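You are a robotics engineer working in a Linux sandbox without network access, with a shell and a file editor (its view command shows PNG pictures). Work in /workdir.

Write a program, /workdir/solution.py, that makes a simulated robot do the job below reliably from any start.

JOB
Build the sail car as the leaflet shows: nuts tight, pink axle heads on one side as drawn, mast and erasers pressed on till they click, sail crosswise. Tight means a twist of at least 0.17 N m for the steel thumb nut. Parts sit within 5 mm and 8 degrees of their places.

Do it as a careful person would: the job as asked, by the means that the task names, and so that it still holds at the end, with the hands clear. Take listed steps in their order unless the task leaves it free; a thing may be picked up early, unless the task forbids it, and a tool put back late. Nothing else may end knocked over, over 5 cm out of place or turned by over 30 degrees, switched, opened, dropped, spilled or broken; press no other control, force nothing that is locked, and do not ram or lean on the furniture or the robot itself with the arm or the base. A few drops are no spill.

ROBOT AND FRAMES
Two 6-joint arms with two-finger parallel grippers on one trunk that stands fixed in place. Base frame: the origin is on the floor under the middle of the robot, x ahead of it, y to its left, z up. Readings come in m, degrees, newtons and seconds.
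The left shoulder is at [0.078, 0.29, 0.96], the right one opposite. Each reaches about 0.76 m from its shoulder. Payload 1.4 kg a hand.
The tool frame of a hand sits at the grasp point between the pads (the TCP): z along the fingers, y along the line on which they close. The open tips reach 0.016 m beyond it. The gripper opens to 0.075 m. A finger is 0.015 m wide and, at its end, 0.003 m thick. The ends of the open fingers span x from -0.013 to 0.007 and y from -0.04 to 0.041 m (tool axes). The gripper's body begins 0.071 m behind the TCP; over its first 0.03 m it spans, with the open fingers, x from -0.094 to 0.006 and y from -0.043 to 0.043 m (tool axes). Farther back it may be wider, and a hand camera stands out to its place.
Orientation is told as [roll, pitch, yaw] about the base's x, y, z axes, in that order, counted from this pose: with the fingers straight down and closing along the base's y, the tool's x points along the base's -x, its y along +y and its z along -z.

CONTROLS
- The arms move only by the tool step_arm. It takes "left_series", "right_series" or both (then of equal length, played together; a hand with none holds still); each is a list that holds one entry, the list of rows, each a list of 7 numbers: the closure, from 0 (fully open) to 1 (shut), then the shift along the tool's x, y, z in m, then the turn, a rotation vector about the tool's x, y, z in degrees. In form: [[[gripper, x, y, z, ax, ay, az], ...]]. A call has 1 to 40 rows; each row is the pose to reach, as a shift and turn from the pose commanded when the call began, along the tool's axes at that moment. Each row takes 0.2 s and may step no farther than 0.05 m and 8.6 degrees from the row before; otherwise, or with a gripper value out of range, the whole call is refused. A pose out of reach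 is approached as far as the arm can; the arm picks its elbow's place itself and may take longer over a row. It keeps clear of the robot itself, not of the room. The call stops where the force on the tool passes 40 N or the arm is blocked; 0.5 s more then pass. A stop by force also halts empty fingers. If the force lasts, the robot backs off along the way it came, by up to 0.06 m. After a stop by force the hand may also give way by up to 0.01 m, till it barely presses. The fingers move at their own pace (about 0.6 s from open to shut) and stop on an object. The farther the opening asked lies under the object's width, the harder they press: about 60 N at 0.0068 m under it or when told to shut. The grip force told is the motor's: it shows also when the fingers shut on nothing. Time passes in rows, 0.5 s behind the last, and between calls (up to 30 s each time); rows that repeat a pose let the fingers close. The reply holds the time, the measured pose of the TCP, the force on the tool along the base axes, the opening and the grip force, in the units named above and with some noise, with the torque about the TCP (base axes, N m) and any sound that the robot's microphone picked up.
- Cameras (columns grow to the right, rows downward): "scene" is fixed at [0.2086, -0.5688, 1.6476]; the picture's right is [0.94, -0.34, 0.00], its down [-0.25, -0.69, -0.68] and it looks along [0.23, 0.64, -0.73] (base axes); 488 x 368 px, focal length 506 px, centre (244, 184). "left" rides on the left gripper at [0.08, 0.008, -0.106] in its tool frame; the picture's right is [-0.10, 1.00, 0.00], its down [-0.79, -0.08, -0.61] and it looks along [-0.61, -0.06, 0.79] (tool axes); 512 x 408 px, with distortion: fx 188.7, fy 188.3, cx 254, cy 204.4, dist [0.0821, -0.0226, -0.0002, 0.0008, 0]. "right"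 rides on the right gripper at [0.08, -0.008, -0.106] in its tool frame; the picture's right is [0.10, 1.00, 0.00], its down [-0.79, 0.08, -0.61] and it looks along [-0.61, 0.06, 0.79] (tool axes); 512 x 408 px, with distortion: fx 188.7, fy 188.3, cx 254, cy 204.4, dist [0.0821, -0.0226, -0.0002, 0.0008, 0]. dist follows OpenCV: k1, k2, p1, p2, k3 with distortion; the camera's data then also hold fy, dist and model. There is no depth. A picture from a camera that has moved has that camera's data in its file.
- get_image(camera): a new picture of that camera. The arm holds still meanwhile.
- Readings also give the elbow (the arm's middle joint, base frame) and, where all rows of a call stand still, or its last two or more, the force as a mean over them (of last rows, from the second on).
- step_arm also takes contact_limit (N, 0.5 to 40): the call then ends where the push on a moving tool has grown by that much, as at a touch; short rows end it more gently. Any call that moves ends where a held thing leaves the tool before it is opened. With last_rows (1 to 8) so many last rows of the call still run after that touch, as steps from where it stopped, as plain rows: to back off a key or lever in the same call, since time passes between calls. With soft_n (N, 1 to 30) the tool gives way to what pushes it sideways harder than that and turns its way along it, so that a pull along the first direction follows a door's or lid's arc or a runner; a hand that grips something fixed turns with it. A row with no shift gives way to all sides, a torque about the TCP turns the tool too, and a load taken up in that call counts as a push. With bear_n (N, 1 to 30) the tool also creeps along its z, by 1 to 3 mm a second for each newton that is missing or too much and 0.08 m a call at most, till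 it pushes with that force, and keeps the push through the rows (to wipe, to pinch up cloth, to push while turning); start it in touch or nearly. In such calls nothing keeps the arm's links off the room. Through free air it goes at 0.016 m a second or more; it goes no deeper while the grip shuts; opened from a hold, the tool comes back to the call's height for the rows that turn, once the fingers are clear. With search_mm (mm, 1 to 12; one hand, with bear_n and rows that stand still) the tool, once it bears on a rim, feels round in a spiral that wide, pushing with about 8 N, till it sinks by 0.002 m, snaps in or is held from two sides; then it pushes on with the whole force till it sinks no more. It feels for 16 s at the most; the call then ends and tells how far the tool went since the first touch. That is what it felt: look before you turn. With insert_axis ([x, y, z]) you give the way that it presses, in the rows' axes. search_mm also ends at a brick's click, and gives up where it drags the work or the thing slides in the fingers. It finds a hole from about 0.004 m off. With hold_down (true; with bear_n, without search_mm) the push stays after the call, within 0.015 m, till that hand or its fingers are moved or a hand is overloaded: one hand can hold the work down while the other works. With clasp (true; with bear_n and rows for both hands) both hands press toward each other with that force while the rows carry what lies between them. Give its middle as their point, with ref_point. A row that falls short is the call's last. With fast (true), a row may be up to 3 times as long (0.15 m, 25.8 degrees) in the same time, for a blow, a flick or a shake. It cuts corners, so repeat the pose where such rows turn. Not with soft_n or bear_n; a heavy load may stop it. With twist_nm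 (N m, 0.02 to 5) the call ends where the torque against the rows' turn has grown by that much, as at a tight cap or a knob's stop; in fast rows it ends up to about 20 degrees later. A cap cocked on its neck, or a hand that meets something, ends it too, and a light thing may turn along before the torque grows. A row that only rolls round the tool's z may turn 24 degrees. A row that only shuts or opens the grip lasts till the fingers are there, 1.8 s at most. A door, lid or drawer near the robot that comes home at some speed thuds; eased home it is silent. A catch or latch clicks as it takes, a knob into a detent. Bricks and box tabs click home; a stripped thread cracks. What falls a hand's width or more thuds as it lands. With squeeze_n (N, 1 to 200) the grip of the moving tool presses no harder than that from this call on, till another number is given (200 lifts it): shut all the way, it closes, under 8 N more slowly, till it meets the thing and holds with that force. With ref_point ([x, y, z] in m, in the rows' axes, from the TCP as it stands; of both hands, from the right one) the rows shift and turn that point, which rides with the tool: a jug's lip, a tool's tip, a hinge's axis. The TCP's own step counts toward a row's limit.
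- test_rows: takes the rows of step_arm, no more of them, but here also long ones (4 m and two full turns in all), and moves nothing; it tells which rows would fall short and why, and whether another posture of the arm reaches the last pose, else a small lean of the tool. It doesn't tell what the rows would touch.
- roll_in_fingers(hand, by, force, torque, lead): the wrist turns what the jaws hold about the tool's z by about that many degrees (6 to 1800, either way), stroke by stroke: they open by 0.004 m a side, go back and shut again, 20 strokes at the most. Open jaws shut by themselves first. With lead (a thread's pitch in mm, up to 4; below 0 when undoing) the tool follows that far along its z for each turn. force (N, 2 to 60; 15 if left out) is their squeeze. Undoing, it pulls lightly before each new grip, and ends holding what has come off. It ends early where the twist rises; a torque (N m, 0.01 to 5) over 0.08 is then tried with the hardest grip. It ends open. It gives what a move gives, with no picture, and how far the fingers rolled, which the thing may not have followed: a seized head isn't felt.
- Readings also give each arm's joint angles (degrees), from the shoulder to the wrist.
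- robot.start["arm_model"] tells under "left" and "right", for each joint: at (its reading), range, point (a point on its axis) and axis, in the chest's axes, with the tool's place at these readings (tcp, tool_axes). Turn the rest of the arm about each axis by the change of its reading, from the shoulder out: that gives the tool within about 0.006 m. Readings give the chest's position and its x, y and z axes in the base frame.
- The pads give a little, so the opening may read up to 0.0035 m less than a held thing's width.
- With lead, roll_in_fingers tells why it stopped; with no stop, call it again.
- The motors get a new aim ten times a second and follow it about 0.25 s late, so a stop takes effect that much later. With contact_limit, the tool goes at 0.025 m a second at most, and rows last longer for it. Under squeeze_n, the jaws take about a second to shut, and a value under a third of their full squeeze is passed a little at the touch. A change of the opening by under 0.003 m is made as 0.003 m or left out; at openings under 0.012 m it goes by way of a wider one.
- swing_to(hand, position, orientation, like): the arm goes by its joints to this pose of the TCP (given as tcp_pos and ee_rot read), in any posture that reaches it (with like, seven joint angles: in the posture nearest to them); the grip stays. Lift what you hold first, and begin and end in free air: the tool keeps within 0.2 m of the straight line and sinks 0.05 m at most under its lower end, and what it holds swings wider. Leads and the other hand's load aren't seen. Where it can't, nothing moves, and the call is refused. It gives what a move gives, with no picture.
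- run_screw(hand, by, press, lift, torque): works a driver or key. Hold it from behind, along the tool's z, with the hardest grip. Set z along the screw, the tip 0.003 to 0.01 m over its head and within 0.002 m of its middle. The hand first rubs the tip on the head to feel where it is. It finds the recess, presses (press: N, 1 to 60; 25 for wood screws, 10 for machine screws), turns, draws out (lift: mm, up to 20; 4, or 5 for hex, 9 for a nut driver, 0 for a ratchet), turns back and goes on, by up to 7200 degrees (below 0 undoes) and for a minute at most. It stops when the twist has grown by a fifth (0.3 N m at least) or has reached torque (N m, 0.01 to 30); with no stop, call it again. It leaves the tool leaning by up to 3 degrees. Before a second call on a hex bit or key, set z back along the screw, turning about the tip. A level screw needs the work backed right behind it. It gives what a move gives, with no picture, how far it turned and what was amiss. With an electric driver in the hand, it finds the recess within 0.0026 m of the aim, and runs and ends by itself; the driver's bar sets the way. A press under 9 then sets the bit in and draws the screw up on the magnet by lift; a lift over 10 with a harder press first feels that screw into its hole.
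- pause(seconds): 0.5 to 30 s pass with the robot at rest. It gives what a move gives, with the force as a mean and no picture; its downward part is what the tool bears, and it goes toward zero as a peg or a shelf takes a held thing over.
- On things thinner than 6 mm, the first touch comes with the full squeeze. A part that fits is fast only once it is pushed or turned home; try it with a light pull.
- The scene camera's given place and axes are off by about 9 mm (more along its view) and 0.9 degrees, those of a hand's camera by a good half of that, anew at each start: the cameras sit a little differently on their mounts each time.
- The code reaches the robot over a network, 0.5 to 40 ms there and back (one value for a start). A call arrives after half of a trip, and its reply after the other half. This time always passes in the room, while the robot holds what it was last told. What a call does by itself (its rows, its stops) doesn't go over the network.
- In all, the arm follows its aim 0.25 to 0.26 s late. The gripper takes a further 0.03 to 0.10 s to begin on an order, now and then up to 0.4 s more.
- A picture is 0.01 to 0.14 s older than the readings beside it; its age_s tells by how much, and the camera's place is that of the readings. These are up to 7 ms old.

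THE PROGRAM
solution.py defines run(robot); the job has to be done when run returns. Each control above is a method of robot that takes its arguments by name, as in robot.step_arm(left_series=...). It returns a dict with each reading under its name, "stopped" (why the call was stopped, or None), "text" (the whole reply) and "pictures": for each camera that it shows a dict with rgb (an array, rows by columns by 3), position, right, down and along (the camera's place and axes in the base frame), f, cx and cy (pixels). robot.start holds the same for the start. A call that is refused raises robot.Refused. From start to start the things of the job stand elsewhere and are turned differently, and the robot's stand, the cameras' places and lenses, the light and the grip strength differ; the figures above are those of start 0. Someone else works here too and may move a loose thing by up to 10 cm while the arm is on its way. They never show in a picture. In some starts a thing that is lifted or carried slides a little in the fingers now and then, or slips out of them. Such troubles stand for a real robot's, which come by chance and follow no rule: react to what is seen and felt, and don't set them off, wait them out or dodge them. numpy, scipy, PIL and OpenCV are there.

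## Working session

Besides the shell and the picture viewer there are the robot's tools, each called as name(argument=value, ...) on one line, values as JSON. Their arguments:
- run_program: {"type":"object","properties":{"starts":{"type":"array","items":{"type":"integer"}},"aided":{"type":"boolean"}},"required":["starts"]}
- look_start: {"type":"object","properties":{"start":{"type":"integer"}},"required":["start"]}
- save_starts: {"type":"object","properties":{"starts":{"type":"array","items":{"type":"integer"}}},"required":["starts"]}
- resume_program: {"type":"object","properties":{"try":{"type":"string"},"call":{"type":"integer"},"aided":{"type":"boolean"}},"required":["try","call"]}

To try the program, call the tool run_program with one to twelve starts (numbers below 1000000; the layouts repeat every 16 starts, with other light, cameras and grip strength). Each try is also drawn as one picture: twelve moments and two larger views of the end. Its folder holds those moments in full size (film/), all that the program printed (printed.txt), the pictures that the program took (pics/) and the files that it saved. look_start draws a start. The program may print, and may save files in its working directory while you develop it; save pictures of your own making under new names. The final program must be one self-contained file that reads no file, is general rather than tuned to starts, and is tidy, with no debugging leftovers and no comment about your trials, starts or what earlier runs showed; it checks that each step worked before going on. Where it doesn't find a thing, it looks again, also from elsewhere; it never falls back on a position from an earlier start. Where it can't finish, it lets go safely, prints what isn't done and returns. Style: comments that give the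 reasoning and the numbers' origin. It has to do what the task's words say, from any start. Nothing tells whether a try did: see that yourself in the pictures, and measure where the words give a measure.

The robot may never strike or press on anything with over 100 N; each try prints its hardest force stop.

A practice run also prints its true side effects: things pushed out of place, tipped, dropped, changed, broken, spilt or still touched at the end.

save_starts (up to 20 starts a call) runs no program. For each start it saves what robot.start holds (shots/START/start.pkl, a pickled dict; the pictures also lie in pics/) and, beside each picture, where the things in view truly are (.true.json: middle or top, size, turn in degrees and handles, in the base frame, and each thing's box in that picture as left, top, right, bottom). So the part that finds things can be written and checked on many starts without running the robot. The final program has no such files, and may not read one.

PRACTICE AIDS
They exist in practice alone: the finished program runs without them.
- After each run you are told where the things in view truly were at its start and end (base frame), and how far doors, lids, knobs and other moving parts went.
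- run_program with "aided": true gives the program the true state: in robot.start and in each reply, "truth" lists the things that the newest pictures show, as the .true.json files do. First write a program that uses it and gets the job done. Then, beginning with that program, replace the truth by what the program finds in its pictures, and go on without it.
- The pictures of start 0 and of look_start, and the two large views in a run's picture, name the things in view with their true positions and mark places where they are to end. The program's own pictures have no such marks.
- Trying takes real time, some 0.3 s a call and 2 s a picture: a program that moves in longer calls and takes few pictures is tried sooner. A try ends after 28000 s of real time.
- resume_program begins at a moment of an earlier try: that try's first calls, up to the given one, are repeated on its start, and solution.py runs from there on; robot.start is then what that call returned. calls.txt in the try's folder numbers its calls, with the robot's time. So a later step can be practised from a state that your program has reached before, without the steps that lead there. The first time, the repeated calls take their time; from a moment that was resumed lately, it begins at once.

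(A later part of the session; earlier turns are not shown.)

```bash
cd /workdir; cat src/i_build.py | tail -n +331
```

```text
        return np.linalg.norm(np.cross(rest, way)) < 6 and rest @ way < rim - 2.5 and angle(part.axis, part.nearest(place)[:3, 2]) < 20

    def approach(self, part, seat, way, rim, lead, mates, pressed=False, arms=None, reserved=()):
        """Brings the part `lead` mm before the rim of its seat(). Returns the arm, and the seat as the part is held."""
        arms = arms or self.arms
        if self.begun(part, seat(), way, rim):
            arm = self.regrip(part, seat(), way if pressed else None, arms, reserved)
        else:
            route = [shifted(seat(), -(rim + lead) * way), seat()]
            arm = self.bring(part, [Stay(arm, part, route, way if pressed else None, 0, reserved) for arm in arms], mates).arm
        return arm, part.nearest(seat())

    def snap(self, arm, place, way, backing=None):
        """Slides an eraser onto its pencil and presses it home; with the pencil in it, it can be gripped harder."""
        self.enter(arm, place, way, SOCKET, 0 * Z, 1.2)
        self.slide_home(arm, place, way, SOCKET, 8, 2, 8)
        self.grip(arm, 0, FIRM)
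        self.press(arm, place, way, backing)

    def fit_deck(self):
        seat, rim = partial(self.on_car, (0, 0, DECK_TOP - 4)), STUD_TOP - CHASSIS_TOP
        arm, place = self.approach(self.deck, seat, -Z, rim, 6, {self.chassis: CRADLED})
        self.enter(arm, place, -Z, rim, 0 * Z, 0.8)
        self.slide_home(arm, place, -Z, rim, 16, 2)
        self.let_go(arm)
        self.confirm(arm, self.deck, place)

    def fit_nut(self, number):
        seat = partial(self.on_car, ((-STUD_X, STUD_X)[number], 0, NUT_SEAT + 6))
        if not any(nut.fast or self.holder(nut) for nut in self.nuts):
            self.nuts.sort(key=lambda nut: np.linalg.norm(nut.p - seat()[:3, 3]))
        nut = self.nuts[number]
        if not self.begun(nut, seat(), -Z, 6):
            arm = self.hook_in(nut, seat, 6, -NUT_HEIGHT / 2 * Z, -1)
            self.let_go(arm)
            self.confirm(arm, nut, nut.nearest(seat()))
        self.screw_down(nut)

    def make_room(self):
        """The mast's eraser is laid elsewhere if it lies where the car grows, or where that will keep the hands from it."""
        cap, later = self.cap, [copy.copy(part) for part in (*self.wheels, self.mast, self.sail)]
        places = [along((x, y, WHEEL_RADIUS), Y) for x in (-AXLE_X, AXLE_X) for y in (-WHEEL_Y, WHEEL_Y)]
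        for part, T in zip(later, places + [pose((MAST_X, 0, MAST_FOOT + z)) for z in (0, COLLAR_TOP)]):
            part.T = T
        top = self.on_car((MAST_X, 0, MAST_FOOT + MAST_LENGTH - SOCKET))
        goals = self.stays(cap, [shifted(top, (SOCKET + 10) * Z), top], -Z)
        if self.holder(cap):
            return self.put_down(self.holder(cap))
        if in_lanes(apply(cap.T, cap.wire)).any() or not self.match(self.lying(cap, cap.T, later), self.lying(cap, cap.T)):
            plan = self.detour(cap, goals, later=later)
            if plan:
                self.go_round(plan)
        self.room_made = True

    def fit_wheel(self, wheel, x, side):
        """
        The hub passes the chassis by 1.7 mm and the tyre its frame by 2.4 mm. So the wheel comes down farther out
        till the hub is beside the chassis, 8.5 mm over its place, and goes inward there, just above the frame.
        """
        def at(out, up):
            place = along((x, side * (WHEEL_Y + out), WHEEL_RADIUS + up), Y)
            return wheel.nearest(place) if self.holder(wheel) else place

        wheel.fitted = not self.holder(wheel) and sits(wheel, at(0, 0))
        if wheel.fitted:
            return
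        arm = self.bring(wheel, self.stays(wheel, [at(4, 22), at(0, 0)]), {}).arm
        self.glide(arm, self.tool_for(arm, at(4, 9)), 7, free=False)
        for out in (-0.3, 1.5, -2, 3, -4):
            self.glide(arm, self.tool_for(arm, at(out, 9)), 5, free=False)
            self.home_in(arm, self.tool_for(arm, at(out, 9)), arm.hold[:3, 3], 1.2, Z, 2)
            if self.feed(arm, at(out, 0), -Z, 12, 0) < 2.5:
                self.let_go(arm)
                return self.confirm(arm, wheel, wheel.nearest(at(0, 0)))
        self.glide(arm, self.tool_for(arm, at(2, 25)), 9, free=False)
        raise Trouble('the wheel does not go down into its frame')

    def fit_axle(self, axle, x, near, far):
        """
        A wheel that the axle drags along is cocked by its frame and locks on it; so the right hand holds the far
        one. The last 5 mm, for which the fingers need another grasp, are left till the eraser goes on.
        """
        seat, rim = partial(self.on_car, (x, HEAD_END + 5, AXLE_HEIGHT), -Y), AXLE_LENGTH - HEAD_LENGTH - 3.5
        hold = self.match(None, [Stay(self.right, far, [far.T])])
        reserved = self.room_for(self.right, hold.places[0] @ hold.grasp) if hold else []
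        arm, place = self.approach(axle, seat, -Y, rim, 12, {self.chassis: CRADLED}, False, [self.left], reserved)
        self.regrip(far, far.T, None, [self.right], self.room_for(arm, self.tool_for(arm, place)))
        if not arm.engaged:
            self.check_hold(arm, {near: spread(1, 1, 0.3, 1, 1, 1)}, witness=True)
        self.enter(arm, place, place[:3, 2], rim, AXLE_LENGTH * Z, 1.5)
        near.fast = far.fast = True
        self.slide_home(arm, place, place[:3, 2], rim, 15, 4, 3)
        self.let_go(self.right)
        self.park(self.right)
        self.let_go(arm)
        for wheel in (near, far):
            wheel.T = wheel.nearest(along((x, np.sign(wheel.p[1]) * (WHEEL_Y - 0.5), WHEEL_RADIUS), Y))
        self.confirm(arm, axle, place, doubt=GROOVED)

    def fit_hub(self, hub, axle, x):
        """The left hand holds the axle's head, and first pushes it home, so that the right wheel leaves room."""
        seat = partial(self.on_car, (x, HEAD_END - AXLE_LENGTH + SOCKET, AXLE_HEIGHT), -Y)
        arm, place = self.approach(hub, seat, Y, SOCKET, 14, {}, True, [self.right])
        home = self.on_car((x, HEAD_END, AXLE_HEIGHT), -Y)
        self.regrip(axle, home, -Y, [self.left], self.room_for(arm, self.tool_for(arm, place)))
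        self.feed(self.left, axle.nearest(home), -Y, 8, 4)
        self.lean({self.left: [(axle.T, -force * Y) for force in (2, 4, 6, 6, 6, 4, 2)]})
        self.snap(arm, place, Y, axle.T)
        axle.fast = hub.fast
        self.let_go(arm)
        self.let_go(self.left)
        self.confirm(self.left, axle, axle.nearest(home), doubt=GROOVED)
        self.confirm(arm, hub, place)

    def fit_mast(self):
        seat, rim = partial(self.on_car, (MAST_X, 0, MAST_FOOT)), CHASSIS_TOP - MAST_FOOT
        if self.begun(self.mast, seat(), -Z, rim):
            arm = self.regrip(self.mast, seat(), -Z, self.arms)
        else:
            arm = self.hook_in(self.mast, seat, rim, 0 * Z, 1, -Z)
        place = self.mast.nearest(seat())
        self.feed(arm, place, -Z, 8, 2)
        self.press(arm, place, -Z)
        self.let_go(arm)
        self.confirm(arm, self.mast, place)

    def fit_sail(self):
        """High over the mast the arms reach only straight ahead, so the sail may have to go on askew."""
        sail, rim, goals = self.sail, MAST_LENGTH - COLLAR_TOP, []
        if self.begun(sail, self.on_mast(COLLAR_TOP), -self.mast.axis, rim):
            yaw = offset(self.on_mast(0), sail.T)[5]
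            arm, end = self.regrip(sail, self.on_mast(COLLAR_TOP, yaw), None, self.arms), sail.T
            yaw = offset(self.on_mast(0), sail.T)[5]
        else:
            for yaw in range(-60, 61, 20):
                route = [self.on_mast(MAST_LENGTH + 12, yaw), self.on_mast(COLLAR_TOP, yaw)]
                goals += self.stays(sail, route, extra=6) + self.stays(sail, route + [self.on_mast(COLLAR_TOP)], extra=abs(yaw) / 60)
            plan = self.bring(sail, goals, {self.mast: hinged(self.mast, self.mast.p, 0.3, 0.5)})
            arm, yaw, end = plan.arm, offset(self.on_mast(0), plan.places[0])[5], plan.places[-1]
        self.enter(arm, self.on_mast(COLLAR_TOP, yaw), -self.mast.axis, rim, 0 * Z, 1.2)
        self.slide_home(arm, self.on_mast(COLLAR_TOP, yaw), -self.mast.axis, rim, 16, 2)
        self.swivel(arm, end)

    def swivel(self, arm, T):
        """Turns the sail on the mast till it stands as in pose T, and lets it go."""
        place = self.on_mast(COLLAR_TOP, offset(self.on_mast(0), T)[5])
        self.glide(arm, self.tool_for(arm, place), free=False)
        self.let_go(arm)
        self.confirm(arm, self.sail, place)

    def sail_askew(self):
        return (offset(self.on_mast(0), self.sail.T)[5] + 90) % 180 - 90

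    def square_sail(self):
        yaw = self.sail_askew()
        goals = [goal for end in (0, 180 * np.sign(yaw)) for goal in self.stays(
            self.sail, [self.on_mast(COLLAR_TOP, each) for each in np.linspace(yaw, end, 4)])]
        plan = self.match(self.stays(self.sail, [self.sail.T]), goals)
        if not plan:
            raise NoWay('no hand can turn the sail')
        self.take(plan)
        plan.arm.engaged = True
        self.swivel(plan.arm, plan.places[-1])

    def fit_cap(self):
        seat = partial(self.on_mast, MAST_LENGTH - SOCKET)
        arm, place = self.approach(self.cap, seat, -Z, SOCKET, 12, {self.mast: hinged(self.mast, self.mast.p, 0.3, 0.5)}, True)
        self.snap(arm, place, -self.mast.axis)
        self.let_go(arm)
        self.confirm(arm, self.cap, place, {self.sail: spread(0.5, 0.5, 0.5, 0.5, 0.5, 5)})

    def steps(self):
        """Each step's name, whether it is done, and how to do it."""
        ends = list(enumerate(((-AXLE_X, 'rear'), (AXLE_X, 'front'))))
        yield 'finding the kit', all(arm.flaws.fixes for arm in self.arms), self.survey
        yield 'the deck', self.deck.fitted, self.fit_deck
        for i, (_, end) in ends:
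            yield 'the %s nut' % end, self.nuts[i].fast, partial(self.fit_nut, i)
        yield 'making room', self.room_made, self.make_room
        for wheel, ((side, name), (_, (x, end))) in zip(self.wheels, itertools.product(((1, 'left'), (-1, 'right')), ends[::-1])):
            yield 'the %s %s wheel' % (name, end), wheel.fitted, partial(self.fit_wheel, wheel, x, side)
        for i, (x, end) in ends:
            yield 'the %s axle' % end, self.axles[i].fitted, partial(self.fit_axle, self.axles[i], x, *self.wheels[1 - i::2])
        for i, (x, end) in ends:
            yield 'the %s hub eraser' % end, self.hubs[1 - i].fast, partial(self.fit_hub, self.hubs[1 - i], self.axles[i], x)
        yield 'the mast', self.mast.fast, self.fit_mast
        yield 'the sail', self.sail.fitted, self.fit_sail
        yield 'the sail crosswise', self.sail.fitted and abs(self.sail_askew()) < 3.5, self.square_sail
        yield 'the mast eraser', self.cap.fast, self.fit_cap

    def undone(self):
        return [(name, step) for name, done, step in self.steps() if not done]

    def attempt(self, name, step, troubled, go):
        """One go at a step; after a trouble the hands are first got clear. Tells whether there is a new trouble."""
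        try:
            if troubled:
                self.recover(go % 3 == 2)
            # A part whose place isn't known may be in the way.
            for part in self.parts:
                if step != self.survey and not any(arm.load for arm in self.arms):
                    self.seek(part)
            step()
        except Trouble as trouble:
            print('At %s: %s.' % (name, trouble))
            for arm in self.arms:
                arm.shunned += [arm.q] * bool(np.abs(arm.q - PARKED).max() > 5)
            return True
        for arm in self.arms:
            arm.shunned = []
        return False

    def build(self):
        """Always does the first step that isn't done, so a part that has come out of its place is put back."""
        goes, troubled = collections.Counter(), False
        while self.undone():
            name, step = self.undone()[0]
            goes[name] += 1
            if goes[name] > GOES:
                break
            troubled = self.attempt(name, step, troubled, goes[name] - 1)
        for _ in range(3):
            try:
                self.recover(True)
                for arm in self.arms:
                    self.park(arm)
                break
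            except Trouble as trouble:
                print('While clearing away: %s.' % trouble)
        print('Not done: %s.' % ', '.join(name for name, _ in self.undone()) if self.undone() else 'The sail car is built.')


def run(robot):
    Building(robot).build()
```

```bash
cd /workdir; cat src/f_move.py
```

```text
# ---------------------------------------------------------------------------------------------
# Moving among the things.
# ---------------------------------------------------------------------------------------------

class Moving:
    """The two arms, the things on the table, and the ways to move the one among the other."""

    def __init__(self, robot):
        self.robot, self.random = robot, np.random.default_rng(1)
        self.left, self.right = self.arms = Arm('left', robot.start), Arm('right', robot.start)
        self.board, self.table, self.shelf, self.chassis = make_board(), make_table(), make_shelf(), make_chassis()
        self.deck, self.mast, self.sail = make_deck(), make_mast(), make_sail()
        self.nuts = [make_nut(), make_nut()]
        self.wheels = [make_wheel(x, y) for x, y in WHEEL_STORES]
        self.axles = [make_axle(x) for x in AXLE_STORES]
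        self.hubs = [make_eraser('hub eraser', WHITE, along((x, y + 18.2, 8.3), -Y)) for x, y in HUB_STORES]
        self.cap = make_eraser('mast eraser', ORANGE, None)
        self.parts = [self.deck, *self.nuts, *self.wheels, *self.axles, *self.hubs, self.mast, self.sail, self.cap]

    def other(self, arm):
        return self.right if arm is self.left else self.left

    def holder(self, part):
        return next((arm for arm in self.arms if arm.load is part), None)

    def standing(self, but=()):
        """The things whose places are known and that no hand holds."""
        loads = [arm.load for arm in self.arms]
        things = [self.board, self.table, self.shelf, self.chassis] + [p for p in self.parts if p.known]
        self.shelf.T = self.right.flaws.base
        return [thing for thing in things if thing not in loads and thing not in but]

    def everything(self):
        return self.standing() + self.left.things + self.right.things

    def call(self, control, **arguments):
        try:
            reply = getattr(self.robot, control)(**arguments)
        except self.robot.Refused as reason:
            raise NoWay(str(reason))
        sounds = ' '.join(line for line in reply['text'].splitlines() if line.startswith('heard'))
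        for arm in self.arms:
            arm.take(reply)
            if arm.engaged and arm.load in [*self.hubs, self.mast, self.cap] and ('snap' in sounds or 'click' in sounds):
                arm.load.fast = True
        return reply

    def anchor(self, arm):
        """Rows count from the pose last told, which no reading gives; swing_to tells the arm a known one."""
        for _ in range(2):
            aim = arm.q
            rot = Rotation.from_matrix(arm.read[:3, :3] @ DOWN).as_euler('xyz', degrees=True)
            try:
                self.call('swing_to', hand=arm.name, position=list(arm.read[:3, 3] / 1000), orientation=list(rot))
                break
            except NoWay:
                # It doesn't set out from the edge of what the robot allows, so the aim is first led back by rows.
                self.call('step_arm', **{arm.name + '_series': [arm.rows(arm.paced([arm.aim, aim]))]})
            finally:
                arm.aim = aim

    def send(self, series, **options):
        """Plays each arm's joint aims, a row each."""
        limit = 3 if options.get('fast') else 1
        for arm, aims in series.items():
            series[arm] = []
            for a, b in zip([arm.aim] + aims, aims):
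                step = offset(chain(a, arm.side)[2], chain(b, arm.side)[2])
                n = 1 + int(max(np.linalg.norm(step[:3]) / 48, np.linalg.norm(step[3:]) / 8.3) / limit)
                series[arm] += list(np.linspace(a, b, n + (n > 1) + 1)[1:])
        length = max(map(len, series.values()))
        for first in range(0, length, 40):
            part = {arm: (aims + aims[-1:] * length)[first:min(first + 40, length)] for arm, aims in series.items()}
            reply = self.call('step_arm', **{arm.name + '_series': [arm.rows(aims)] for arm, aims in part.items()}, **options)
            stopped, short = reply['stopped'], re.search(r'out of reach.*?row (\d+)', reply['text'])
            for arm, aims in part.items():
                arm.aim = arm.q if stopped else ([arm.aim] + aims)[int(short[1]) - 1 if short else -1]
                if stopped or short:
                    self.anchor(arm)
            if stopped or short:
                raise (Slip if 'left the tool' in (stopped or '') else Trouble)(stopped or 'a pose was out of reach')

    def grip(self, arm, opening, squeeze=None):
        arm.opening = opening
        self.send({arm: [arm.aim]}, **({'squeeze_n': float(squeeze)} if squeeze else {}))

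    def follow(self, arm, corners, pace, free=True, push=None):
        """Takes the joints through these readings. Each aim leads by the joint's friction and droop, and for the load's push."""
        leads = [FRICTION * np.clip((b - a) / 0.2, -1, 1) for a, b in zip([arm.q] + corners, corners)]
        aims = [q + lead + arm.droop for q, lead in zip(corners, leads)]
        if push is not None:
            aims = [aim + arm.strain(q, push, arm.hold[:3, 3]) for aim, q in zip(aims, corners)]
        self.send({arm: arm.paced([arm.aim] + aims, pace, min(8, pace / 3))})
        if free:
            arm.droop = arm.droop + 0.3 * np.clip(corners[-1] - arm.q, -1, 1)

    def glide(self, arm, T, pace=14.0, free=True, push=None):
        """Moves the tool in a straight line. free: nothing is going to be touched."""
        step = offset(arm.T, T)
        n = 1 + int(np.linalg.norm(step[:3]) / 25 + np.linalg.norm(step[3:]) / 8)
        self.follow(arm, [arm.flaws.joints(between(arm.T, T, (i + 1) / n)) for i in range(n)], pace, free, push)

    def home_in(self, arm, T, at, tolerance, slack=None, tries=5):
        """
        The joints stick and slip, so a move ends a mm or two off. This corrects the aims till the tool's point
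        `at` is within the tolerance of where pose T has it; along the direction `slack` it may be 2.5 times that.
        """
        care = np.eye(3) if slack is None else np.eye(3) - 0.6 * np.outer(slack, slack)
        for left in range(tries, -1, -1):
            miss, tilt = care @ (apply(T, at) - apply(arm.T, at)), turn_of(T @ inv(arm.T))
            if not left and np.linalg.norm(miss) > tolerance + 4:
                raise Trouble('something holds the %s hand up' % arm.name)
            if not left or np.linalg.norm(miss) < tolerance and np.linalg.norm(tilt) < 1.5:
                return
            R = arm.flaws.base[:3, :3]
            J = block_diag(care @ R, 0.7 * R) @ jacobian(arm.flaws.bent(arm.q), arm.side, at)
            step = np.linalg.solve(J.T @ J + 0.5 * np.eye(6), J.T @ np.r_[miss, 0.7 * tilt])
            bound = 2.5 * FRICTION + np.abs(step)
            self.send({arm: [arm.q + arm.droop + np.clip(arm.aim + 0.9 * step - arm.q - arm.droop, -bound, bound)]})

    def room(self, arm, q, within, but=(), alone=False):
        """How far the arm with its load would be from everything else at these joint readings."""
        things = self.standing(but) + ([] if alone else self.other(arm).things)
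        gap = clearance(arm.show(q, None, max(arm.gap, arm.opening)), things, within)
        arm.show()
        return gap

    def passable(self, arm, a, b, ends, but):
        """Whether the joints' straight way from a to b is clear: by 18 mm, or less near the trip's tight ends."""
        length, share = np.abs(b - a) @ [9, 9, 8, 4.5, 4, 2.2] / 1.6 + 1e-6, 0.0      # about the mm that the hand goes
        while share < 1:
            q = a + share * (b - a)
            p = chain(q, arm.side)[2][:3, 3]
            need = min([18] + [gap + 0.12 * np.linalg.norm(p - end) for end, gap in ends])
            gap = self.room(arm, q, need + 30, but)
            if gap < need:
                return False
            share += max(8, gap - need / 2) / length
        return True

    def route(self, arm, start, goal, but=()):
        """The joint readings on the shortest clear way to the goal, over stops on high or, failing those, at random."""
        ends = [(chain(q, arm.side)[2][:3, 3], 0.6 * self.room(arm, q, 30, but) - 1.5) for q in (start, goal)]
        # Leaning the upper arm back lifts the hand; bending the elbow with it draws the hand in as well.
        lifts = [np.array([0, -back, bend, -bend / 2, 0, 0]) for back, bend in ((4, 0), (10, 0), (20, 5), (25, 25))]
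        fresh = [PARKED] + [q + lift for q in (start, goal, (start + goal) / 2) for lift in lifts]
        fresh += [arm.flaws.joints(shifted(arm.flaws.pose(q), rise * Z)) for q in (start, goal) for rise in (40, 110)]
        stops, tried = [start, goal], {}
        for scatter in (5, 10, 15, 20):
            stops += [q for q in fresh if (q > LOWEST + 2).all() and (q < HIGHEST - 2).all() and self.room(arm, q, 10, but) >= 10]
            lengths = 4 + np.abs(np.array(stops)[:, None] - stops) @ [1, 1, 1, 0.5, 0.5, 0.5]
            while len(tried) < 40 * scatter:
                for (i, j), clear in tried.items():
                    lengths[i, j] = lengths[j, i] = lengths[i, j] if clear else np.inf
                onward, way = dijkstra(lengths, indices=1, return_predecessors=True)[1], [0]
                if onward[0] < 0:
                    break
                while way[-1] != 1:
                    way.append(onward[way[-1]])
                for i, j in sorted(zip(way, way[1:]), key=lambda leg: lengths[leg]):
                    if (i, j) not in tried:
                        tried[i, j] = self.passable(arm, stops[i], stops[j], ends, but)
                    if not tried[i, j]:
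                        break
                else:
                    return [stops[i] for i in way[1:]]
            fresh = [q + scatter * self.random.normal(size=6) * [0.7, 0.7, 1, 2, 2, 2] for q in (start, goal) for _ in range(25)]
        raise NoWay('no free way for the %s hand' % arm.name)

    def travel(self, arm, goal, but=()):
        """Takes the arm round the things to a tool pose or to joint readings."""
        self.follow(arm, self.route(arm, arm.q, arm.flaws.joints(goal) if goal.ndim == 2 else goal, but), 45)

    def park(self, arm):
        if np.abs(arm.q - PARKED).max() > 5 and not arm.load:
            self.travel(arm, PARKED)
```

```bash
cd /workdir; cat src/g_see.py
```

```text
# ---------------------------------------------------------------------------------------------
# Finding the board, the hands and the parts.
# ---------------------------------------------------------------------------------------------

SEEN = 0.42     # a thing counts as seen where this share of its edges is found; chance gives up to 0.35


def hues(rgb):
    tones = tone(rgb)
    return (tones - tones.mean(-1, keepdims=True)).astype(np.float32)


class Seeing(Moving):

    def shoot(self, arm):
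        view = View(self.robot.get_image(camera=arm.name)['pictures'][arm.name])
        view.T, view.arm = arm.T @ arm.mount, arm
        return view

    def find_board(self, views):
        """Lays the pictures flat on the board's level and slides the kit's plan over them. Returns its pose."""
        cell = 5.0
        floor = np.dstack(np.broadcast_arrays(np.arange(100, 900, cell)[:, None], np.arange(-700, 800, cell), BOARD_HEIGHT))
        flat = np.zeros(floor.shape, np.float32)
        for view in views:
            px = view.project(floor)
            colours = hues(view.sample(px, view.rgb).clip(0, 255)) - np.median(hues(view.rgb[::4, ::4]), axis=(0, 1))
            flat += np.clip(colours, -0.3, 0.3) * view.inside(px)[..., None]
        xs, ys = np.arange(-250, 251, cell), np.arange(-450, 451, cell)
        eye, points = 5000 * Z, np.dstack(np.broadcast_arrays(xs[:, None], ys, 0.0)).reshape(-1, 3)
        plan = hues(render(self.standing([self.shelf]), eye, unit(points - eye))[1]).reshape(len(xs), len(ys), 3)
        near = ((np.abs(xs) < 185)[:, None] & (np.abs(ys) < 390))
        plan = (plan - plan[near].mean(0)) * near[..., None]
        best = (-np.inf,)
        for yaw in range(-30, 31, 3):
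            turned_plan = cv2.warpAffine(plan, cv2.getRotationMatrix2D((len(ys) // 2, len(xs) // 2), yaw, 1), plan.shape[1::-1])
            _, score, _, (j, i) = cv2.minMaxLoc(cv2.matchTemplate(flat, turned_plan, cv2.TM_CCORR))
            best = max(best, (score, i, j, yaw))
        _, i, j, yaw = best
        return pose(floor[i + len(xs) // 2, j + len(ys) // 2], spin(2, yaw))

    def survey(self):
        """Finds the board, each camera's mount and the first true place of each hand."""
        starts = {name: View(picture) for name, picture in self.robot.start['pictures'].items()}
        evidence = list(starts.values())
        for arm in self.arms:
            self.anchor(arm)
        for arm in self.arms:
            views, calibrated = [starts[arm.name]], False
            for x, y, distance in ((-90, 70, 290), (-20, 130, 340), (-60, 0, 380), (0, 200, 300)):
                if not self.left.flaws.fixes:
                    board = self.find_board(evidence)
                    for each in self.arms:
                        each.flaws.chest = inv(board) @ each.chest
                        each.refresh()
                try:
                    self.watch(arm, [(x, arm.side * y, 0)], distance, room=50)
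                except NoWay:
                    continue
                view = self.shoot(arm)
                views.append(view)
                evidence.append(copy.copy(view))
                evidence[-1].T = arm.read @ arm.mount
                calibrated = calibrated or arm.calibrate(views)
                view.T = arm.T @ arm.mount
                if calibrated and self.study({arm: view})[arm]:
                    self.hunt_all(view)
                    self.park(arm)
                    break
            else:
                raise Trouble('the %s hand finds no kit board' % arm.name)

    def study(self, views, doubts=None, again=False):
        """
        Fits the hands' views and the things in `doubts` (thing: covariance), and the hands learn where they are.
        Tells for each arm and thing how much of it was seen; 0 if too little, and then it stays as it was.
        again: the views have just been studied. Of many guesses one often does better by chance, by up to 0.2.
        """
        loose, riders, doubts = {}, {}, doubts or {}
        for arm, view in views.items():
            loose[view] = arm.T, 2 * arm.flaws.doubt(arm.q)
            riders.update({thing: view for thing in arm.hand + [arm.load] * bool(arm.load)})
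        holders = {arm.load: arm for arm in self.arms}
        for thing, doubt in doubts.items():
            loose[thing] = holders[thing].T @ pose(10 * Z) if thing in holders else pose(thing.centre), doubt
        things = self.standing(doubts) + [t for t in doubts if t not in holders] + self.left.things + self.right.things
        marks = [self.board, self.chassis] + [p for p in self.parts if p.stored and p not in doubts]
        fit = Fit(list(views.values()), things, marks + list(doubts), loose, riders)
        shares = {thing: fit.share([thing]) for thing in doubts}
        shares.update({arm: fit.share(marks, view) for arm, view in views.items()})
        seen = {key: share * (share > max(SEEN, self.shares[key] + 0.2 if again else 0)) for key, share in shares.items()}
        for arm, view in views.items():
            if seen[arm]:
                self.balance(view, things)
        for thing in doubts:
            tint = self.tint(views.values(), things, thing)
            if not seen[thing] or tint < 0.3:
                # With too few edges, its colours may still show that it is where it was taken to be.
                rider = riders.get(thing)
                thing.T = (rider.T @ inv(fit.homes[rider]) if rider else np.eye(4)) @ fit.homes[thing]
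                seen[thing] = SEEN * (not again and self.tint(views.values(), things, thing) > 0.7)
            elif thing in holders:
                holders[thing].hold = inv(holders[thing].palm.T) @ thing.T
        self.note(fit, views, marks, doubts, seen)
        for part in marks[2:]:
            if fit.weights([part]).sum() > 15 and fit.share([part]) < 0.25 < fit.share(marks) - 0.3:
                if self.tint(views.values(), things, part) < 0.4:
                    part.lose()
        for arm, view in views.items():
            if seen[arm]:
                arm.flaws.learn(arm.q, view.T @ inv(arm.mount), fit.doubt(view))
        for arm in self.arms:
            arm.refresh()
        self.views, self.shares = views, shares
        return seen

    def colours(self, view, things, px):
        """At these pixels: the picture's tones, the model's tones, and the number of the thing that the model shows."""
        _, colour, owner = render(things, view.T[:3, 3], view.rays(px))
        return tone(view.rgb[px[:, 1], px[:, 0]]), tone(colour), owner

    def balance(self, view, things):
        """Takes the brightness and the colour cast of the light and the camera from the board's bare top."""
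        found, wanted, _ = self.colours(view, things, np.mgrid[:view.size[0]:16, :view.size[1]:16].reshape(2, -1).T)
        bare = np.abs(wanted - tone(np.array(SLATE[0]))).max(1) < 0.01
        if bare.sum() > 30:
            view.arm.cast = np.median((found - wanted)[bare], axis=0)

    def tint(self, views, things, part):
        """
        Which share of a part's pixels is nearer to its hue than to that of what lies behind, and not darker
        than a shadow could make it. 0.5 where that tells nothing.
        """
        votes = []
        for view in views:
            px = view.project(apply(part.T, part.wire))
            px = px[view.inside(px, -200)]
            if len(px) and part.solids[0].paint is not STEEL:
                grid = np.linspace(*np.clip([px.min(0), px.max(0)], 0, view.size - 1), 30).astype(int)
                px = np.unique(np.dstack(np.meshgrid(*grid.T)).reshape(-1, 2), axis=0)
                found, wanted, owner = self.colours(view, things, px)
                behind = self.colours(view, [thing for thing in things if thing is not part], px)[1]
                steps = np.array([found - view.arm.cast - wanted, found - view.arm.cast - behind, wanted - behind])
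                near, far, apart = np.linalg.norm(steps - steps.mean(2, keepdims=True), axis=2)
                votes += list(((near < far) & (steps[0].mean(1) > -0.8))[(owner == things.index(part)) & (apart > 0.12)])
        return (sum(votes) + 3) / (len(votes) + 6)

    def note(self, *arguments):
        pass

    def look(self, arms, doubts=None):
        return self.study({arm: self.shoot(arm) for arm in arms}, doubts)

    def scan(self, arms, part, likely, possible, mates=None):
        """Looks at a part, first within the `likely` covariance, and then for a better fit within the `possible` one."""
        seen = self.look(arms, {part: likely, **(mates or {})})
        if seen[part] < 0.75:
            for arm, view in self.views.items():
                view.T = arm.T @ arm.mount
            seen[part] = self.study(self.views, {part: possible}, again=True)[part] or seen[part]
        return seen

    def watch(self, arm, points, distance, across=None, room=22):
        """
        Takes a hand to where its camera sees the points from about that distance: from high up, or, given
        directions `across`, as squarely across them as it can.
        """
        points = np.array(points, float)
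        # The fingers fill the lower half of the picture, so the points are put into the upper one.
        sights = unit([(x, y, 1) for x in (-0.45, 0, 0.45) for y in (-0.65, -0.35)])
        turns = np.array([spin(2, yaw) @ spin(0, roll) @ spin(1, -pitch) @ DOWN for yaw in range(-150, 151, 15)
                          for pitch in range(-10, 71, 10) for roll in (-20, 0, 20)])
        poses = np.tile(np.eye(4), (len(turns), len(sights), 1, 1))
        lines = np.einsum('tij,sj->tsi', turns @ arm.mount[:3, :3], sights)
        poses[..., :3, :3] = turns[:, None]
        poses[..., :3, 3] = points.mean(0) - distance * lines - (turns @ arm.mount[:3, 3])[:, None]
        cost, q = arm.unease(poses)
        cost += np.abs(q - arm.q) @ [1, 1, 1, 0.5, 0.5, 0.5] / 100 + 2 * np.abs(sights[:, 0])
        cost += 3 * (1 + lines[..., 2]) if across is None else sum(8 * (lines @ unit(d)) ** 2 for d in across)
        cost += 30 * np.maximum(lines[..., 2] + 0.4, 0)       # looking down, it has the board in view as well
        cost[poses[..., 2, 3] < room + TIP] = np.inf
        for i in np.argsort(cost, axis=None)[:400]:
            i = np.unravel_index(i, cost.shape)
            eye = (poses[i] @ arm.mount)[:3, 3]
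            if cost[i] == np.inf:
                break
            if self.room(arm, q[i], room) < room:
                continue
            far = render(self.standing() + self.other(arm).things + arm.show(q[i], poses[i]), eye, unit(points - eye))[0]
            arm.show()
            if (far > np.linalg.norm(points - eye, axis=1) - 14).all():
                try:
                    return self.travel(arm, poses[i])
                except NoWay:
                    pass
        raise NoWay('no place from which the %s hand sees it' % arm.name)

    def floor(self, points):
        """The height of the flat top under the points on which a part could lie: the car's, the board's or the table's."""
        return np.where((np.abs(points[..., :2]) <= (80, 28)).all(-1), DECK_TOP if self.deck.fitted else CHASSIS_TOP, ground(points))

    def strays(self, view):
        """The view without the edges that the model accounts for, and the points where the others lie on a flat top."""
        things, eye = self.everything(), view.T[:3, 3]
        known = np.zeros(view.size[::-1], np.uint8)
        known[tuple(np.rint(view.project(edges_of(view, things, things, 1.5).points)).astype(int).T[::-1])] = 1
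        unknown = 1 - cv2.dilate(known, cv2.getStructuringElement(cv2.MORPH_ELLIPSE, (5, 5))).reshape(-1, 1)
        rest = copy.copy(view)
        rest.known_slopes = {blur: view.slopes(blur) * unknown for blur in (1.2, 2.5)}
        steep = np.linalg.norm(rest.slopes(1.2), axis=1).reshape(known.shape)[::2, ::2] > 0.15
        rays = view.rays(2 * np.argwhere(steep)[:, ::-1])
        far = np.minimum(render(things, eye, rays)[0], 1e4)
        points = eye + far[:, None] * rays
        return rest, points[(np.abs(points[:, 2] - self.floor(points)) < 0.5) & (far < 450)]

    def lies(self, part, view, spot):
        """Ways for the part to lie near a spot, each as (how well the picture agrees, pose, whether it is level)."""
        ways = [(spin(2, yaw) @ rest[:3, :3], None, 0) for rest in part.rests
                for yaw in ([0] if part.round and abs(rest[2, 2]) > 0.99 else range(0, 360, 15 if part.reach > 20 else 30))]
        # It may also hang from the board's edge down onto the table.
        for outward, edge in ((X, 150), (-X, 150), (Y, 350), (-Y, 350)):
            if abs(spot @ outward - edge) < 2 * part.reach:
                ways += [(turn(np.degrees(np.arcsin(-TABLE_TOP / span / part.reach)) * np.cross(Z, outward)) @ R, outward, edge)
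                         for R, _, tilted in ways if not tilted and max(abs(R[2, 2]), abs(R[:, 2] @ outward)) > 0.8
                         for span in ((1.3, 0.96, 0.76) if abs(R[2, 2]) > 0.8 else (1.5,))]
        steps, found = np.linspace(-1, 1, 21) * (10 + 0.5 * part.reach), []
        for R, outward, edge in ways:
            spots = spot + np.array([(x, y, 0) for x in steps for y in steps])
            wire = (part.wire - part.middle) @ R.T
            spots[:, 2] = (TABLE_TOP if edge else self.floor(spots)) - wire[:, 2].min()
            sunk = (self.floor(spots[:, None] + wire) - wire[:, 2]).max(1) - spots[:, 2]
            spots = spots[(sunk < 3) & (spots @ outward < edge + 0.75 * part.reach if edge else True)]
            if len(spots):
                part.T = pose(spots[np.linalg.norm(spots - spot, axis=1).argmin()] - R @ part.middle, R)
                edges = edges_of(view, [self.board, self.table, self.chassis, part] + [self.deck] * self.deck.fitted,
                                 [part], 2.5 + part.reach / 20)
                if len(edges) > 12:
                    scores = edges.agreement(view.project(edges.points - part.centre + spots[:, None]),
                                             1.2 if part.reach < 30 else 2.5)
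                    found.append((scores.max(), shifted(part.T, spots[scores.argmax()] - part.centre), not edge))
        return found

    def hunt(self, view, part):
        """Looks for a part among the stray edges of a view and at its last place, and tells whether it is found."""
        (rest, points), eye, last, found = self.strays(view), view.T[:3, 3], part.T, []
        points = points[::1 + len(points) // 1500]
        points = points + (eye - points) * part.rests[0][2, 3] / (eye[2] - points[:, 2:])
        near = np.linalg.norm(points[:, None] - points, axis=2) < part.reach
        best = 0.62, last, None       # the best of many tries has to be better than a single one
        for _ in range(8):
            if len(points) and near.sum(1).max() > 8:
                group = near[near.sum(1).argmax()].copy()
                found += sorted(self.lies(part, rest, points[group].mean(0)), key=lambda way: -way[0])[:3]
                near[:, group] = False
        for score, T, level in sorted(found, key=lambda way: -way[0])[:7] + [(np.inf, last, False)]:
            part.T, things = T, self.everything() + [part]
            if T is last or score > 0.2 and clearance([part], self.standing(), 1) > -5:
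                doubt = LEVEL + spread(1, 1, 0, 0, 0, 6) if level else TILTED
                fit = Fit([view], things, [part], {part: (pose(part.centre), doubt)}, {})
                edges = edges_of(rest, things, [part])
                fresh = edges.agreement(view.project(edges.points)[None], 1.2)[0] if len(edges) else 0
                share, far_off = fit.share([part]), (np.abs(part.centre[:2]) > (200, 390)).any()
                merit = 0.7 * share + 0.5 * min(fresh, share + 0.1) + min(self.tint([view], things, part) - 0.5, 0.1)
                merit -= 0.03 * (not level) + 0.1 * far_off
                self.note2(part, score, level, share, merit, fresh)
                if merit > best[0]:
                    best = merit, part.T, 2 * fit.doubt(part) + 0.1 * doubt
        part.T, part.known = best[1], best[2] is not None
        if part.known:
            part.doubt, part.sure = best[2], best[0] > 0.8 and np.linalg.norm(part.centre - eye) < 230
        return part.known

    def hunt_all(self, view):
        """Steel goes last: its edges may have any colour, so another part could pass for it."""
        missed = set()
        for part in sorted(self.parts, key=lambda part: part.name == 'nut'):
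            if not part.known and part.name not in missed and not self.hunt(view, part):
                missed.add(part.name)

    def peer(self, point, distance):
        """Looks at a point with the nearer free hand, and for all parts that are missing."""
        for arm in sorted(self.arms, key=lambda arm: np.linalg.norm(apply(arm.flaws.base, ROOT * [1, arm.side, 1]) - point)):
            if not arm.load:
                try:
                    self.park(self.other(arm))
                    self.watch(arm, [point], distance)
                except NoWay:
                    continue
                if self.look([arm])[arm]:
                    return self.hunt_all(self.views[arm])

    def seek(self, part):
        """Looks from one place after the other, beginning near the part's last one, and then from close by."""
        spots = [np.array([x, y, 0.0]) for x in (-140, 0, 130) for y in (-270, -90, 90, 270)]
        for spot in [None] + 2 * sorted(spots, key=lambda spot: np.linalg.norm(spot - part.centre)):
            if spot is not None:
                self.peer(spot, 250 + self.random.uniform(-40, 40))
            if part.known and not part.sure:
                part.lose()
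                self.peer(part.centre, 160)
                part.sure = part.known and np.linalg.norm(part.centre - min(
                    (view.T[:3, 3] for view in self.views.values()), key=lambda eye: np.linalg.norm(eye - part.centre))) < 230
            if part.known and part.sure:
                return
        raise Trouble('the %s is nowhere to be seen' % part.name)

    def note2(self, *arguments):
        pass
```

```bash
cd /workdir; cat src/d_kit.py
```

```text
# ---------------------------------------------------------------------------------------------
# The kit. Its sizes were measured in close-up pictures. The board's frame has its origin in the
# middle of the board's top, x toward the car's nose, y to the car's left and z up.
# ---------------------------------------------------------------------------------------------

# Colours as they look on a face that points up and on one that points sideways.
SLATE, TABLE = ((85, 115, 135), (70, 60, 45)), ((175, 175, 135), (105, 105, 80))
PLY, GROOVE = ((190, 190, 155), (65, 60, 40)), ((120, 120, 100), (70, 65, 45))
WOOD, CORK = ((140, 115, 80), (65, 50, 30)), ((130, 115, 80), (85, 75, 50))
TYRE, BLUE = ((170, 185, 165), (105, 120, 105)), ((30, 60, 140), (20, 40, 95))
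GREEN, YELLOW = ((55, 160, 95), (25, 90, 45)), ((185, 175, 55), (130, 120, 30))
PINK, CEDAR = ((185, 130, 185), (130, 85, 130)), ((185, 175, 130), (140, 125, 90))
PURPLE, WHITE = ((100, 60, 160), (65, 35, 110)), ((195, 210, 215), (125, 135, 135))
RED, ORANGE = ((160, 50, 50), (115, 35, 35)), ((205, 125, 45), (140, 80, 25))
GREY, HOLE = ((55, 62, 66), (35, 40, 40)), ((35, 35, 30), (30, 30, 25))

TABLE_TOP = -11.0           # the board is 11 mm thick
BOARD_HEIGHT = 751.0        # of its top, over the floor
CHASSIS_TOP, DECK_TOP, STUD_TOP = 32.0, 40.0, 52.0
STUD_X, AXLE_X, MAST_X = 28.0, 58.0, 102.5
WHEEL_Y, WHEEL_RADIUS, HUB_HALF = 47.5, 25.5, 11.1
AXLE_LENGTH, HEAD_LENGTH, MAST_LENGTH, COLLAR_TOP = 159.5, 14.0, 162.0, 60.0
NUT_HEIGHT, ERASER_LENGTH, SAIL_HEIGHT = 14.0, 37.0, 75.0
WHEEL_STORES = ((0, 190), (0, 270), (-25, -190), (-25, -270))
HUB_STORES = ((50, -190), (50, -270))
AXLE_STORES = (-120, 120)

# How far off a thing may be, in mm and degrees: lying level or tilted, between the pads, in the cradle, or nudged.
LEVEL, TILTED = spread(1.5, 1.5, 0.3, 0.5, 0.5, 3), spread(2, 2, 0.7, 6, 6, 6)
SNUG, SLIPPED = spread(1, 0.4, 1, 0.6, 2, 0.6), spread(5, 0.5, 5, 1.5, 12, 1.5)
CRADLED, ASTRAY = spread(0.4, 0.4, 0.05, 0.05, 0.05, 0.3), spread(5, 5, 2, 3, 3, 8)


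def fence(x, y, half_x, half_y, bar, height):
    """Four low bars round a part's place."""
    x0, x1, y0, y1, z = x - half_x, x + half_x, y - half_y, y + half_y, (0, height)
    return [box((x0, x0 + bar), (y0, y1), z, WOOD), box((x1 - bar, x1), (y0, y1), z, WOOD),
            box((x0 + bar, x1 - bar), (y0, y0 + bar), z, WOOD), box((x0 + bar, x1 - bar), (y1 - bar, y1), z, WOOD)]


def make_board():
    """The board with its label, the chassis' cradle, and the holders of the other parts."""
    solids = [box((-150, 150), (-350, 350), (TABLE_TOP, 0), SLATE), box((-145, -131), (-60, 60), (0, 0.2), WHITE),
              box((-97.6, -85.7), (-24, 24), (0, 22), WOOD), box((121, 132.6), (-24, 24), (0, 22), WOOD),
              box((-85.7, 121), (-24, 24), (0, 14), WOOD), box((107.3, 132.7), (-182.7, -157.3), (0, 22), WOOD),
              rod(0, 7.4, 4.7, 4.7, WOOD, (125, 105))]
    for s in (-1, 1):
        solids.append(box((-25.8, 25.8), (s * 35.8, s * 45.4), (0, 26), WOOD))
        solids.append(box((-145, -85), (-255 + s * 46, -255 + s * 53.7), (0, 8), WOOD))
        for x in (-AXLE_X, AXLE_X):
            solids += fence(x, s * WHEEL_Y, 22, 11.7, 3.3, 5.8)
    for x, y in WHEEL_STORES:
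        solids += fence(x, y, 22, 12, 3.1, 5.8)
    for x, y in HUB_STORES:
        solids += fence(x, y, 12, 23.1, 3.2, 3.2)
    for x, y in itertools.product(AXLE_STORES, (205, 285)):
        for x0, x1, top in ((-14, -5.6, 16.7), (-5.6, 5.6, 12), (5.6, 14, 16.7)):
            solids.append(box((x + x0, x + x1), (y - 3.8, y + 3.8), (0, top), WOOD))
    return Thing('board', solids)


def make_table():
    """The table round the board, and the room taken by the leaning leaflet and by the tub behind the board."""
    leaflet = [(x + 0.75 * (z - TABLE_TOP), y, z) for x in (180, 230) for y in (-400, 400) for z in (TABLE_TOP, 260)]
    return Thing('table', [box((-197, 400), (-520, 480), (TABLE_TOP - 25, TABLE_TOP), TABLE, False),
                           Hull(leaflet, (BEYOND, BEYOND), False),
                           box((142, 400), (-650, -372), (TABLE_TOP, 100), (BEYOND, BEYOND), False)])


def make_shelf():
    """The plate that carries the arms, in the chest's frame, with the margin that test_rows shows the robot to keep."""
    return Thing('shelf', [box((-90, 166), (-440, 440), (-172, -100), GREY, False)])


def ground(points):
    """The height of the board or the table under the points."""
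    return np.where((np.abs(points[..., :2]) <= (150, 350)).all(-1), 0, TABLE_TOP)


def make_chassis():
    width, height, a, b = (-35, 35), (14.5, CHASSIS_TOP), AXLE_X - 5.8, AXLE_X + 5.8
    solids = [box(x, width, height, PLY) for x in ((-85, -b), (-a, a), (b, 85))]
    solids += [box((85, 120), (-20, 20), height, PLY), rod(31, CHASSIS_TOP + 0.05, 5.75, 5.75, HOLE, (MAST_X, 0))]
    for s in (-1, 1):
        solids += [box((s * a, s * b), width, (14.5, 21), GROOVE), rod(CHASSIS_TOP, STUD_TOP, 3, 3, STEEL, (s * STUD_X, 0))]
    return Thing('chassis', solids)


def spins(step, flips=False):
    """Turns about a part's own z, so many degrees apart; with `flips` also with that axis reversed."""
    turns = [pose(R=spin(2, a)) for a in np.arange(0, 360, step)]
    return np.array(turns + [pose(R=spin(0, 180)) @ T for T in turns if flips])


def grasp(point, pitch, depth, frame=np.eye(3)):
    """
    A tool pose in a part's frame. The fingers close along the frame's y and come down its z, pitched about
    y. The part's `point` lies between the pads, `depth` from their tips and in the middle of their width.
    """
    R = frame @ spin(1, -pitch) @ DOWN
    return pose(point - R @ [1 - 0.3 * max(depth - 6, 0), 0, TIP - depth], R)


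def bite(height, pitch, depth):
    """A grasp across a rod along z. The pads reach `depth` past its axis, and cover it evenly round that height."""
    R = spin(1, -pitch) @ DOWN
    corners = np.array([(7.2, 0, 0), (7.2, 0, TIP), (-5.2, 0, TIP), (-18.5, 0, 0)]) @ R.T
    past = corners[:, 0] * np.sign(R[0, 2])
    past += depth - past.max()
    ends = [a + (b - a) * u / (u - v) for a, b, u, v in zip(corners, np.roll(corners, 1, 0), past, np.roll(past, 1))
            if (u > 0) != (v > 0)]
    return pose(height * Z - np.mean(ends, 0), R)


class Part(Thing):
    """
    A loose part. likes: the poses in which it looks the same. grasps: rows of (tool pose, width between the
    pads, cost). squeeze: in N. rests: how it can lie on a flat top. way_out: the lift that frees it.
    excess: pads that stay so much farther apart than its width hold something else.
    It is known once it has been seen, and sure once from close by. It is fitted when it has been seen in its
    place on the car, and fast when it can't come off: screwed tight, clicked home or on its axle.
    """

    def __init__(self, name, solids, T, likes, grasps, squeeze, rests, way_out=20.0):
        super().__init__(name, solids, T)
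        self.likes, self.squeeze, self.rests, self.way_out = likes, squeeze, rests, way_out
        self.grasps, self.widths, self.costs = (np.array(column) for column in zip(*grasps))
        self.round = len(likes) > 4
        self.known = self.sure = self.stored = T is not None
        self.doubt, self.roomy, self.leans, self.excess = LEVEL, {}, [], 2.5
        self.fitted = self.fast = False

    def nearest(self, place):
        """Of the poses that look like `place`, the one nearest to the part's own."""
        like = max(place @ self.likes, key=lambda T: (T[:3, :3] * self.T[:3, :3]).sum())
        return pose(like[:3, 3], turn(swing(self.axis, like[:3, 2])) @ self.T[:3, :3]) if self.round else like

    def lose(self):
        self.known = self.sure = self.fitted = self.fast
        self.stored = False

    def squash(self, share):
        """Shows the part as it looks when the pads, which close along its y, leave it this share of its width."""


class Eraser(Part):

    def squash(self, share):
        self._edges = None
        for solid in self.solids:
            solid.scale = np.array([1, min(share, 1), 1])


def make_deck():
    solids = [box((-80, 80), (-28, 28), (-4, 4), GREEN)]
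    solids += [rod(-4.05, 4.05, 4.3, 4.3, HOLE, (x, 0)) for x in (-STUD_X, STUD_X)]
    grasps = [(grasp(0 * Z, pitch, depth), 56, abs(depth - 3) / 2)
              for pitch in range(-45, 46, 5) for depth in (0, 1, 2, 3)]
    return Part('deck', solids, pose((-115, -255, 12), spin(2, 90)), spins(180, True), grasps, 25, [pose(4 * Z)])


def make_nut():
    """A twelve-sided head, 10 mm high, on a boss. The origin lies halfway up the whole."""
    half = NUT_HEIGHT / 2
    solids = [rod(-3, half, 11.85, 11.85, STEEL), rod(-half, -3, 7, 7, STEEL), rod(-half - 0.05, half + 0.05, 3.5, 3.5, HOLE)]
    grasps = [(grasp(2 * Z, pitch, depth), 23.5, (6 - depth) / 2) for pitch in range(-180, 180, 5) for depth in (2, 4, 6)]
    # One that lies on its head is turned over in two goes, by way of its side. For that the hand has to lean far
    # over, and so to take it high up. Let go 12 degrees short of its side, it falls onto it.
    grasps += [(grasp(-1 * Z, s * pitch, 2), 23.5, 3) for pitch in range(125, 160, 5) for s in (-1, 1)]
    nut = Part('nut', solids, None, spins(10), grasps, 20, [pose(half * Z), along(half * Z, -Z), along(11.7 * Z, X)])
    nut.leans = [pose(13 * Z, spin(1, 102))]
    return nut


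def make_wheel(x, y):
    solids = [rod(-5.9, 5.9, WHEEL_RADIUS, WHEEL_RADIUS, TYRE), rod(-6, 6, 25, 25, BLUE),
              rod(-HUB_HALF, HUB_HALF, 9.2, 9.2, CORK), rod(-HUB_HALF - 0.05, HUB_HALF + 0.05, 6.3, 6.3, HOLE)]
    # By the faces, between the rim and the hub; a wheel that has fallen over only by the tyre.
    grasps = [(grasp(19 * Y, pitch, 5, spin(0, -90)), 13, (pitch / 30) ** 2) for pitch in range(-40, 41, 10)]
    grasps += [(grasp(0 * Z, pitch, 4), 51, 6) for pitch in range(-60, 61, 10)]
    rests = [along(WHEEL_RADIUS * Z, X), pose(12.8 * Z, spin(1, 16))]
    return Part('wheel', solids, along((x, y, WHEEL_RADIUS), Y), spins(10, True), grasps, 20, rests)


def pencil(start, length, radius, paint):
    """A pencil's shaft from `start` on, its sharpened cone and its lead."""
    return [rod(start, length - 15, radius, radius, paint), rod(length - 15, length - 4.4, radius, 2.3, CEDAR),
            rod(length - 4.4, length, 2.3, 0.8, HOLE if paint is YELLOW else paint)]


def make_axle(x):
    solids = [rod(0, HEAD_LENGTH, 8.6, 8.6, PINK)] + pencil(HEAD_LENGTH, AXLE_LENGTH, 5.3, YELLOW)
    # By the head's outer end, so that the pads stay clear of the wheel's hub when it is all the way in.
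    grasps = [(bite(height, pitch, depth), 15.7, (5 - height) / 3 + (8 - depth) / 4)
              for pitch in range(-140, 141, 10) if abs(pitch) > 30 for height in (-2.5, 0, 2.5, 5) for depth in (5, 8)]
    axle = Part('axle', solids, along((x, 318.7, 17.1), -Y), spins(10), grasps, 40, [along(8.6 * Z, (1, 0, -0.025))])
    axle.excess = 1.0       # the wheel's hub beside the soft head reads only 1.6 mm wider
    return axle


def make_eraser(name, paint, T):
    """A cap eraser: its opening lies at the origin, and z runs to its closed end."""
    solids = [rod(0, 28.5, 8.3, 8.3, paint), rod(28.5, ERASER_LENGTH, 8.3, 3.8, paint),
              rod(-0.05, 1, 6.6, 6.6, 0.55 * np.array(paint))]
    # At the far edge a hand has to lean by 45 degrees: less is out of reach, and more puts its camera on the board.
    grasps = [(bite(height, s * pitch, depth), 16.5, abs(height - 19) / 4 + (5.5 - depth) ** 2 / 4) for s in (-1, 1)
              for pitch in (*range(40, 141, 10), 45, 135) for height in (15, 19) for depth in (2.5, 4, 5.5)]
    # Where no hand gets across it, it is taken by its ends and laid down otherwise.
    grasps += [(grasp(ERASER_LENGTH / 2 * Z, pitch, 4, spin(0, -90)), ERASER_LENGTH, 8) for pitch in range(-45, 46, 5)]
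    return Eraser(name, solids, T, spins(10), grasps, 12, [along(8.3 * Z, X)])


def make_mast():
    solids = pencil(0, MAST_LENGTH, 5.35, PURPLE) + [rod(COLLAR_TOP - 5, COLLAR_TOP, 7.6, 7.6, TYRE)]
    # The lower the grasp, the less a slant in the fingers moves the foot.
    grasps = [(grasp(height * Z, pitch, 12), 10, height / 30)
              for pitch in range(-130, 131, 10) for height in range(40, 131, 10) if abs(height - COLLAR_TOP) > 15]
    return Part('mast', solids, pose((120, -170, 0)), spins(10), grasps, 60, [along(5.3 * Z, (1, 0, 0.04))], 35)


def make_sail():
    height = (0, SAIL_HEIGHT)
    solids = [box((-0.9, 0.9), (-45.6, 45.6), height, WHITE), rod(*height, 7.2, 7.2, WHITE),
              rod(-0.05, SAIL_HEIGHT + 0.05, 5.6, 5.6, HOLE)]
    solids += [box((-1, 1), (s * 18.8, s * 34.3), height, RED) for s in (-1, 1)]
    # By the tube, a finger on either side of the card, which lets them close up to 30 degrees askew.
    grasps = [(grasp(level * Z, pitch, 7, spin(2, 90 + skew)), 14.5, (skew / 20) ** 2)
              for pitch in range(-100, 101, 5) for skew in range(-30, 31, 10) for level in (62, 69)]
    return Part('sail', solids, pose((120, -275, 0)), spins(180), grasps, 10, [np.eye(4)], 40)


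# ---------------------------------------------------------------------------------------------
# A hand's shape, in the tool frame of the left one; the right one is its mirror image in y.
# ---------------------------------------------------------------------------------------------

TIP = 15.5          # the fingertips reach this far beyond the TCP
FULL_GAP = 75.0

# The fingers' outline as the hand's camera sees it: the finger's side (0: the rail), and the corners.
OUTLINE = ((-1, ((7.25, -1.66, 11.77), (7.43, -6.22, -14.96), (7.77, -23.03, -56.2), (6.3, -24.52, -63.27), (-40, -24.09, -63.42))),
           (-1, ((-53.45, -1.75, -41.74), (-18.3, 0, -0.18), (-5.13, 0, 14.53), (6.95, 0, 13.65))),
           (1, ((-41.98, 25.21, -69.89), (3.92, 24.64, -70.3), (7.11, 22.29, -51.8), (7.73, 6.48, -15.38), (6.21, 2.38, 13.69))),
           (1, ((3.01, 0, 14.53), (-5.62, 0, 14.79), (-18.73, 0, 0.04), (-49.49, 1.84, -36.65))),
           (1, ((7.16, -12.2, -65.35), (6.92, -31.99, -65.25))),
           (0, ((-0.68, -1.3, -71.55), (-0.47, -19.4, -71.66))))


def make_finger(outward):
    """A thin wedge at the tip and a thick one behind it; the pad lies in the plane y = 0."""
    waist = [(7.5, 0, -15), (7.5, 6.5, -15), (-31, 0, -15), (-31, 3, -15)]
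    tip = [(x, y, TIP) for x in (7.2, -5.2) for y in (0, 2.4)]
    root = [(7.5, 23, -54), (7, 25, -70), (7, 0, -70), (-42, 25, -70), (-78, 0, -70), (-78, 3, -70)]
    heel = [(x, y, z) for x, z in ((-55, -44), (-55, -70), (-96, -70), (-96, -62)) for y in (0, 8)]
    return Thing('finger', [Hull(np.array(corners) * [1, outward, 1], GREY, False)
                            for corners in (waist + tip, waist + root, heel)])


def make_palm(side):
    """The gripper's body, its motor, and the camera on its stick."""
    camera = list(itertools.product((-18, 18), (-17, 17), (-32, 2))) @ spin(1, 37.5)
    return Thing('palm', [box((-94, 7), (-47, 47), (-101, -69), GREY, False),
                          rod(-150, -101, 36, 36, GREY, (-ASIDE, 0), False),
                          Round((-15, 0, -135), (85, 8 * side, -126), 7, 7, GREY, False),
                          Hull(camera + [80, 8 * side, -106], GREY, False)])


def make_link(length, radius):
    return Thing('link', [rod(-radius, length + radius, radius, radius, (BEYOND, BEYOND), seen=False)])
```

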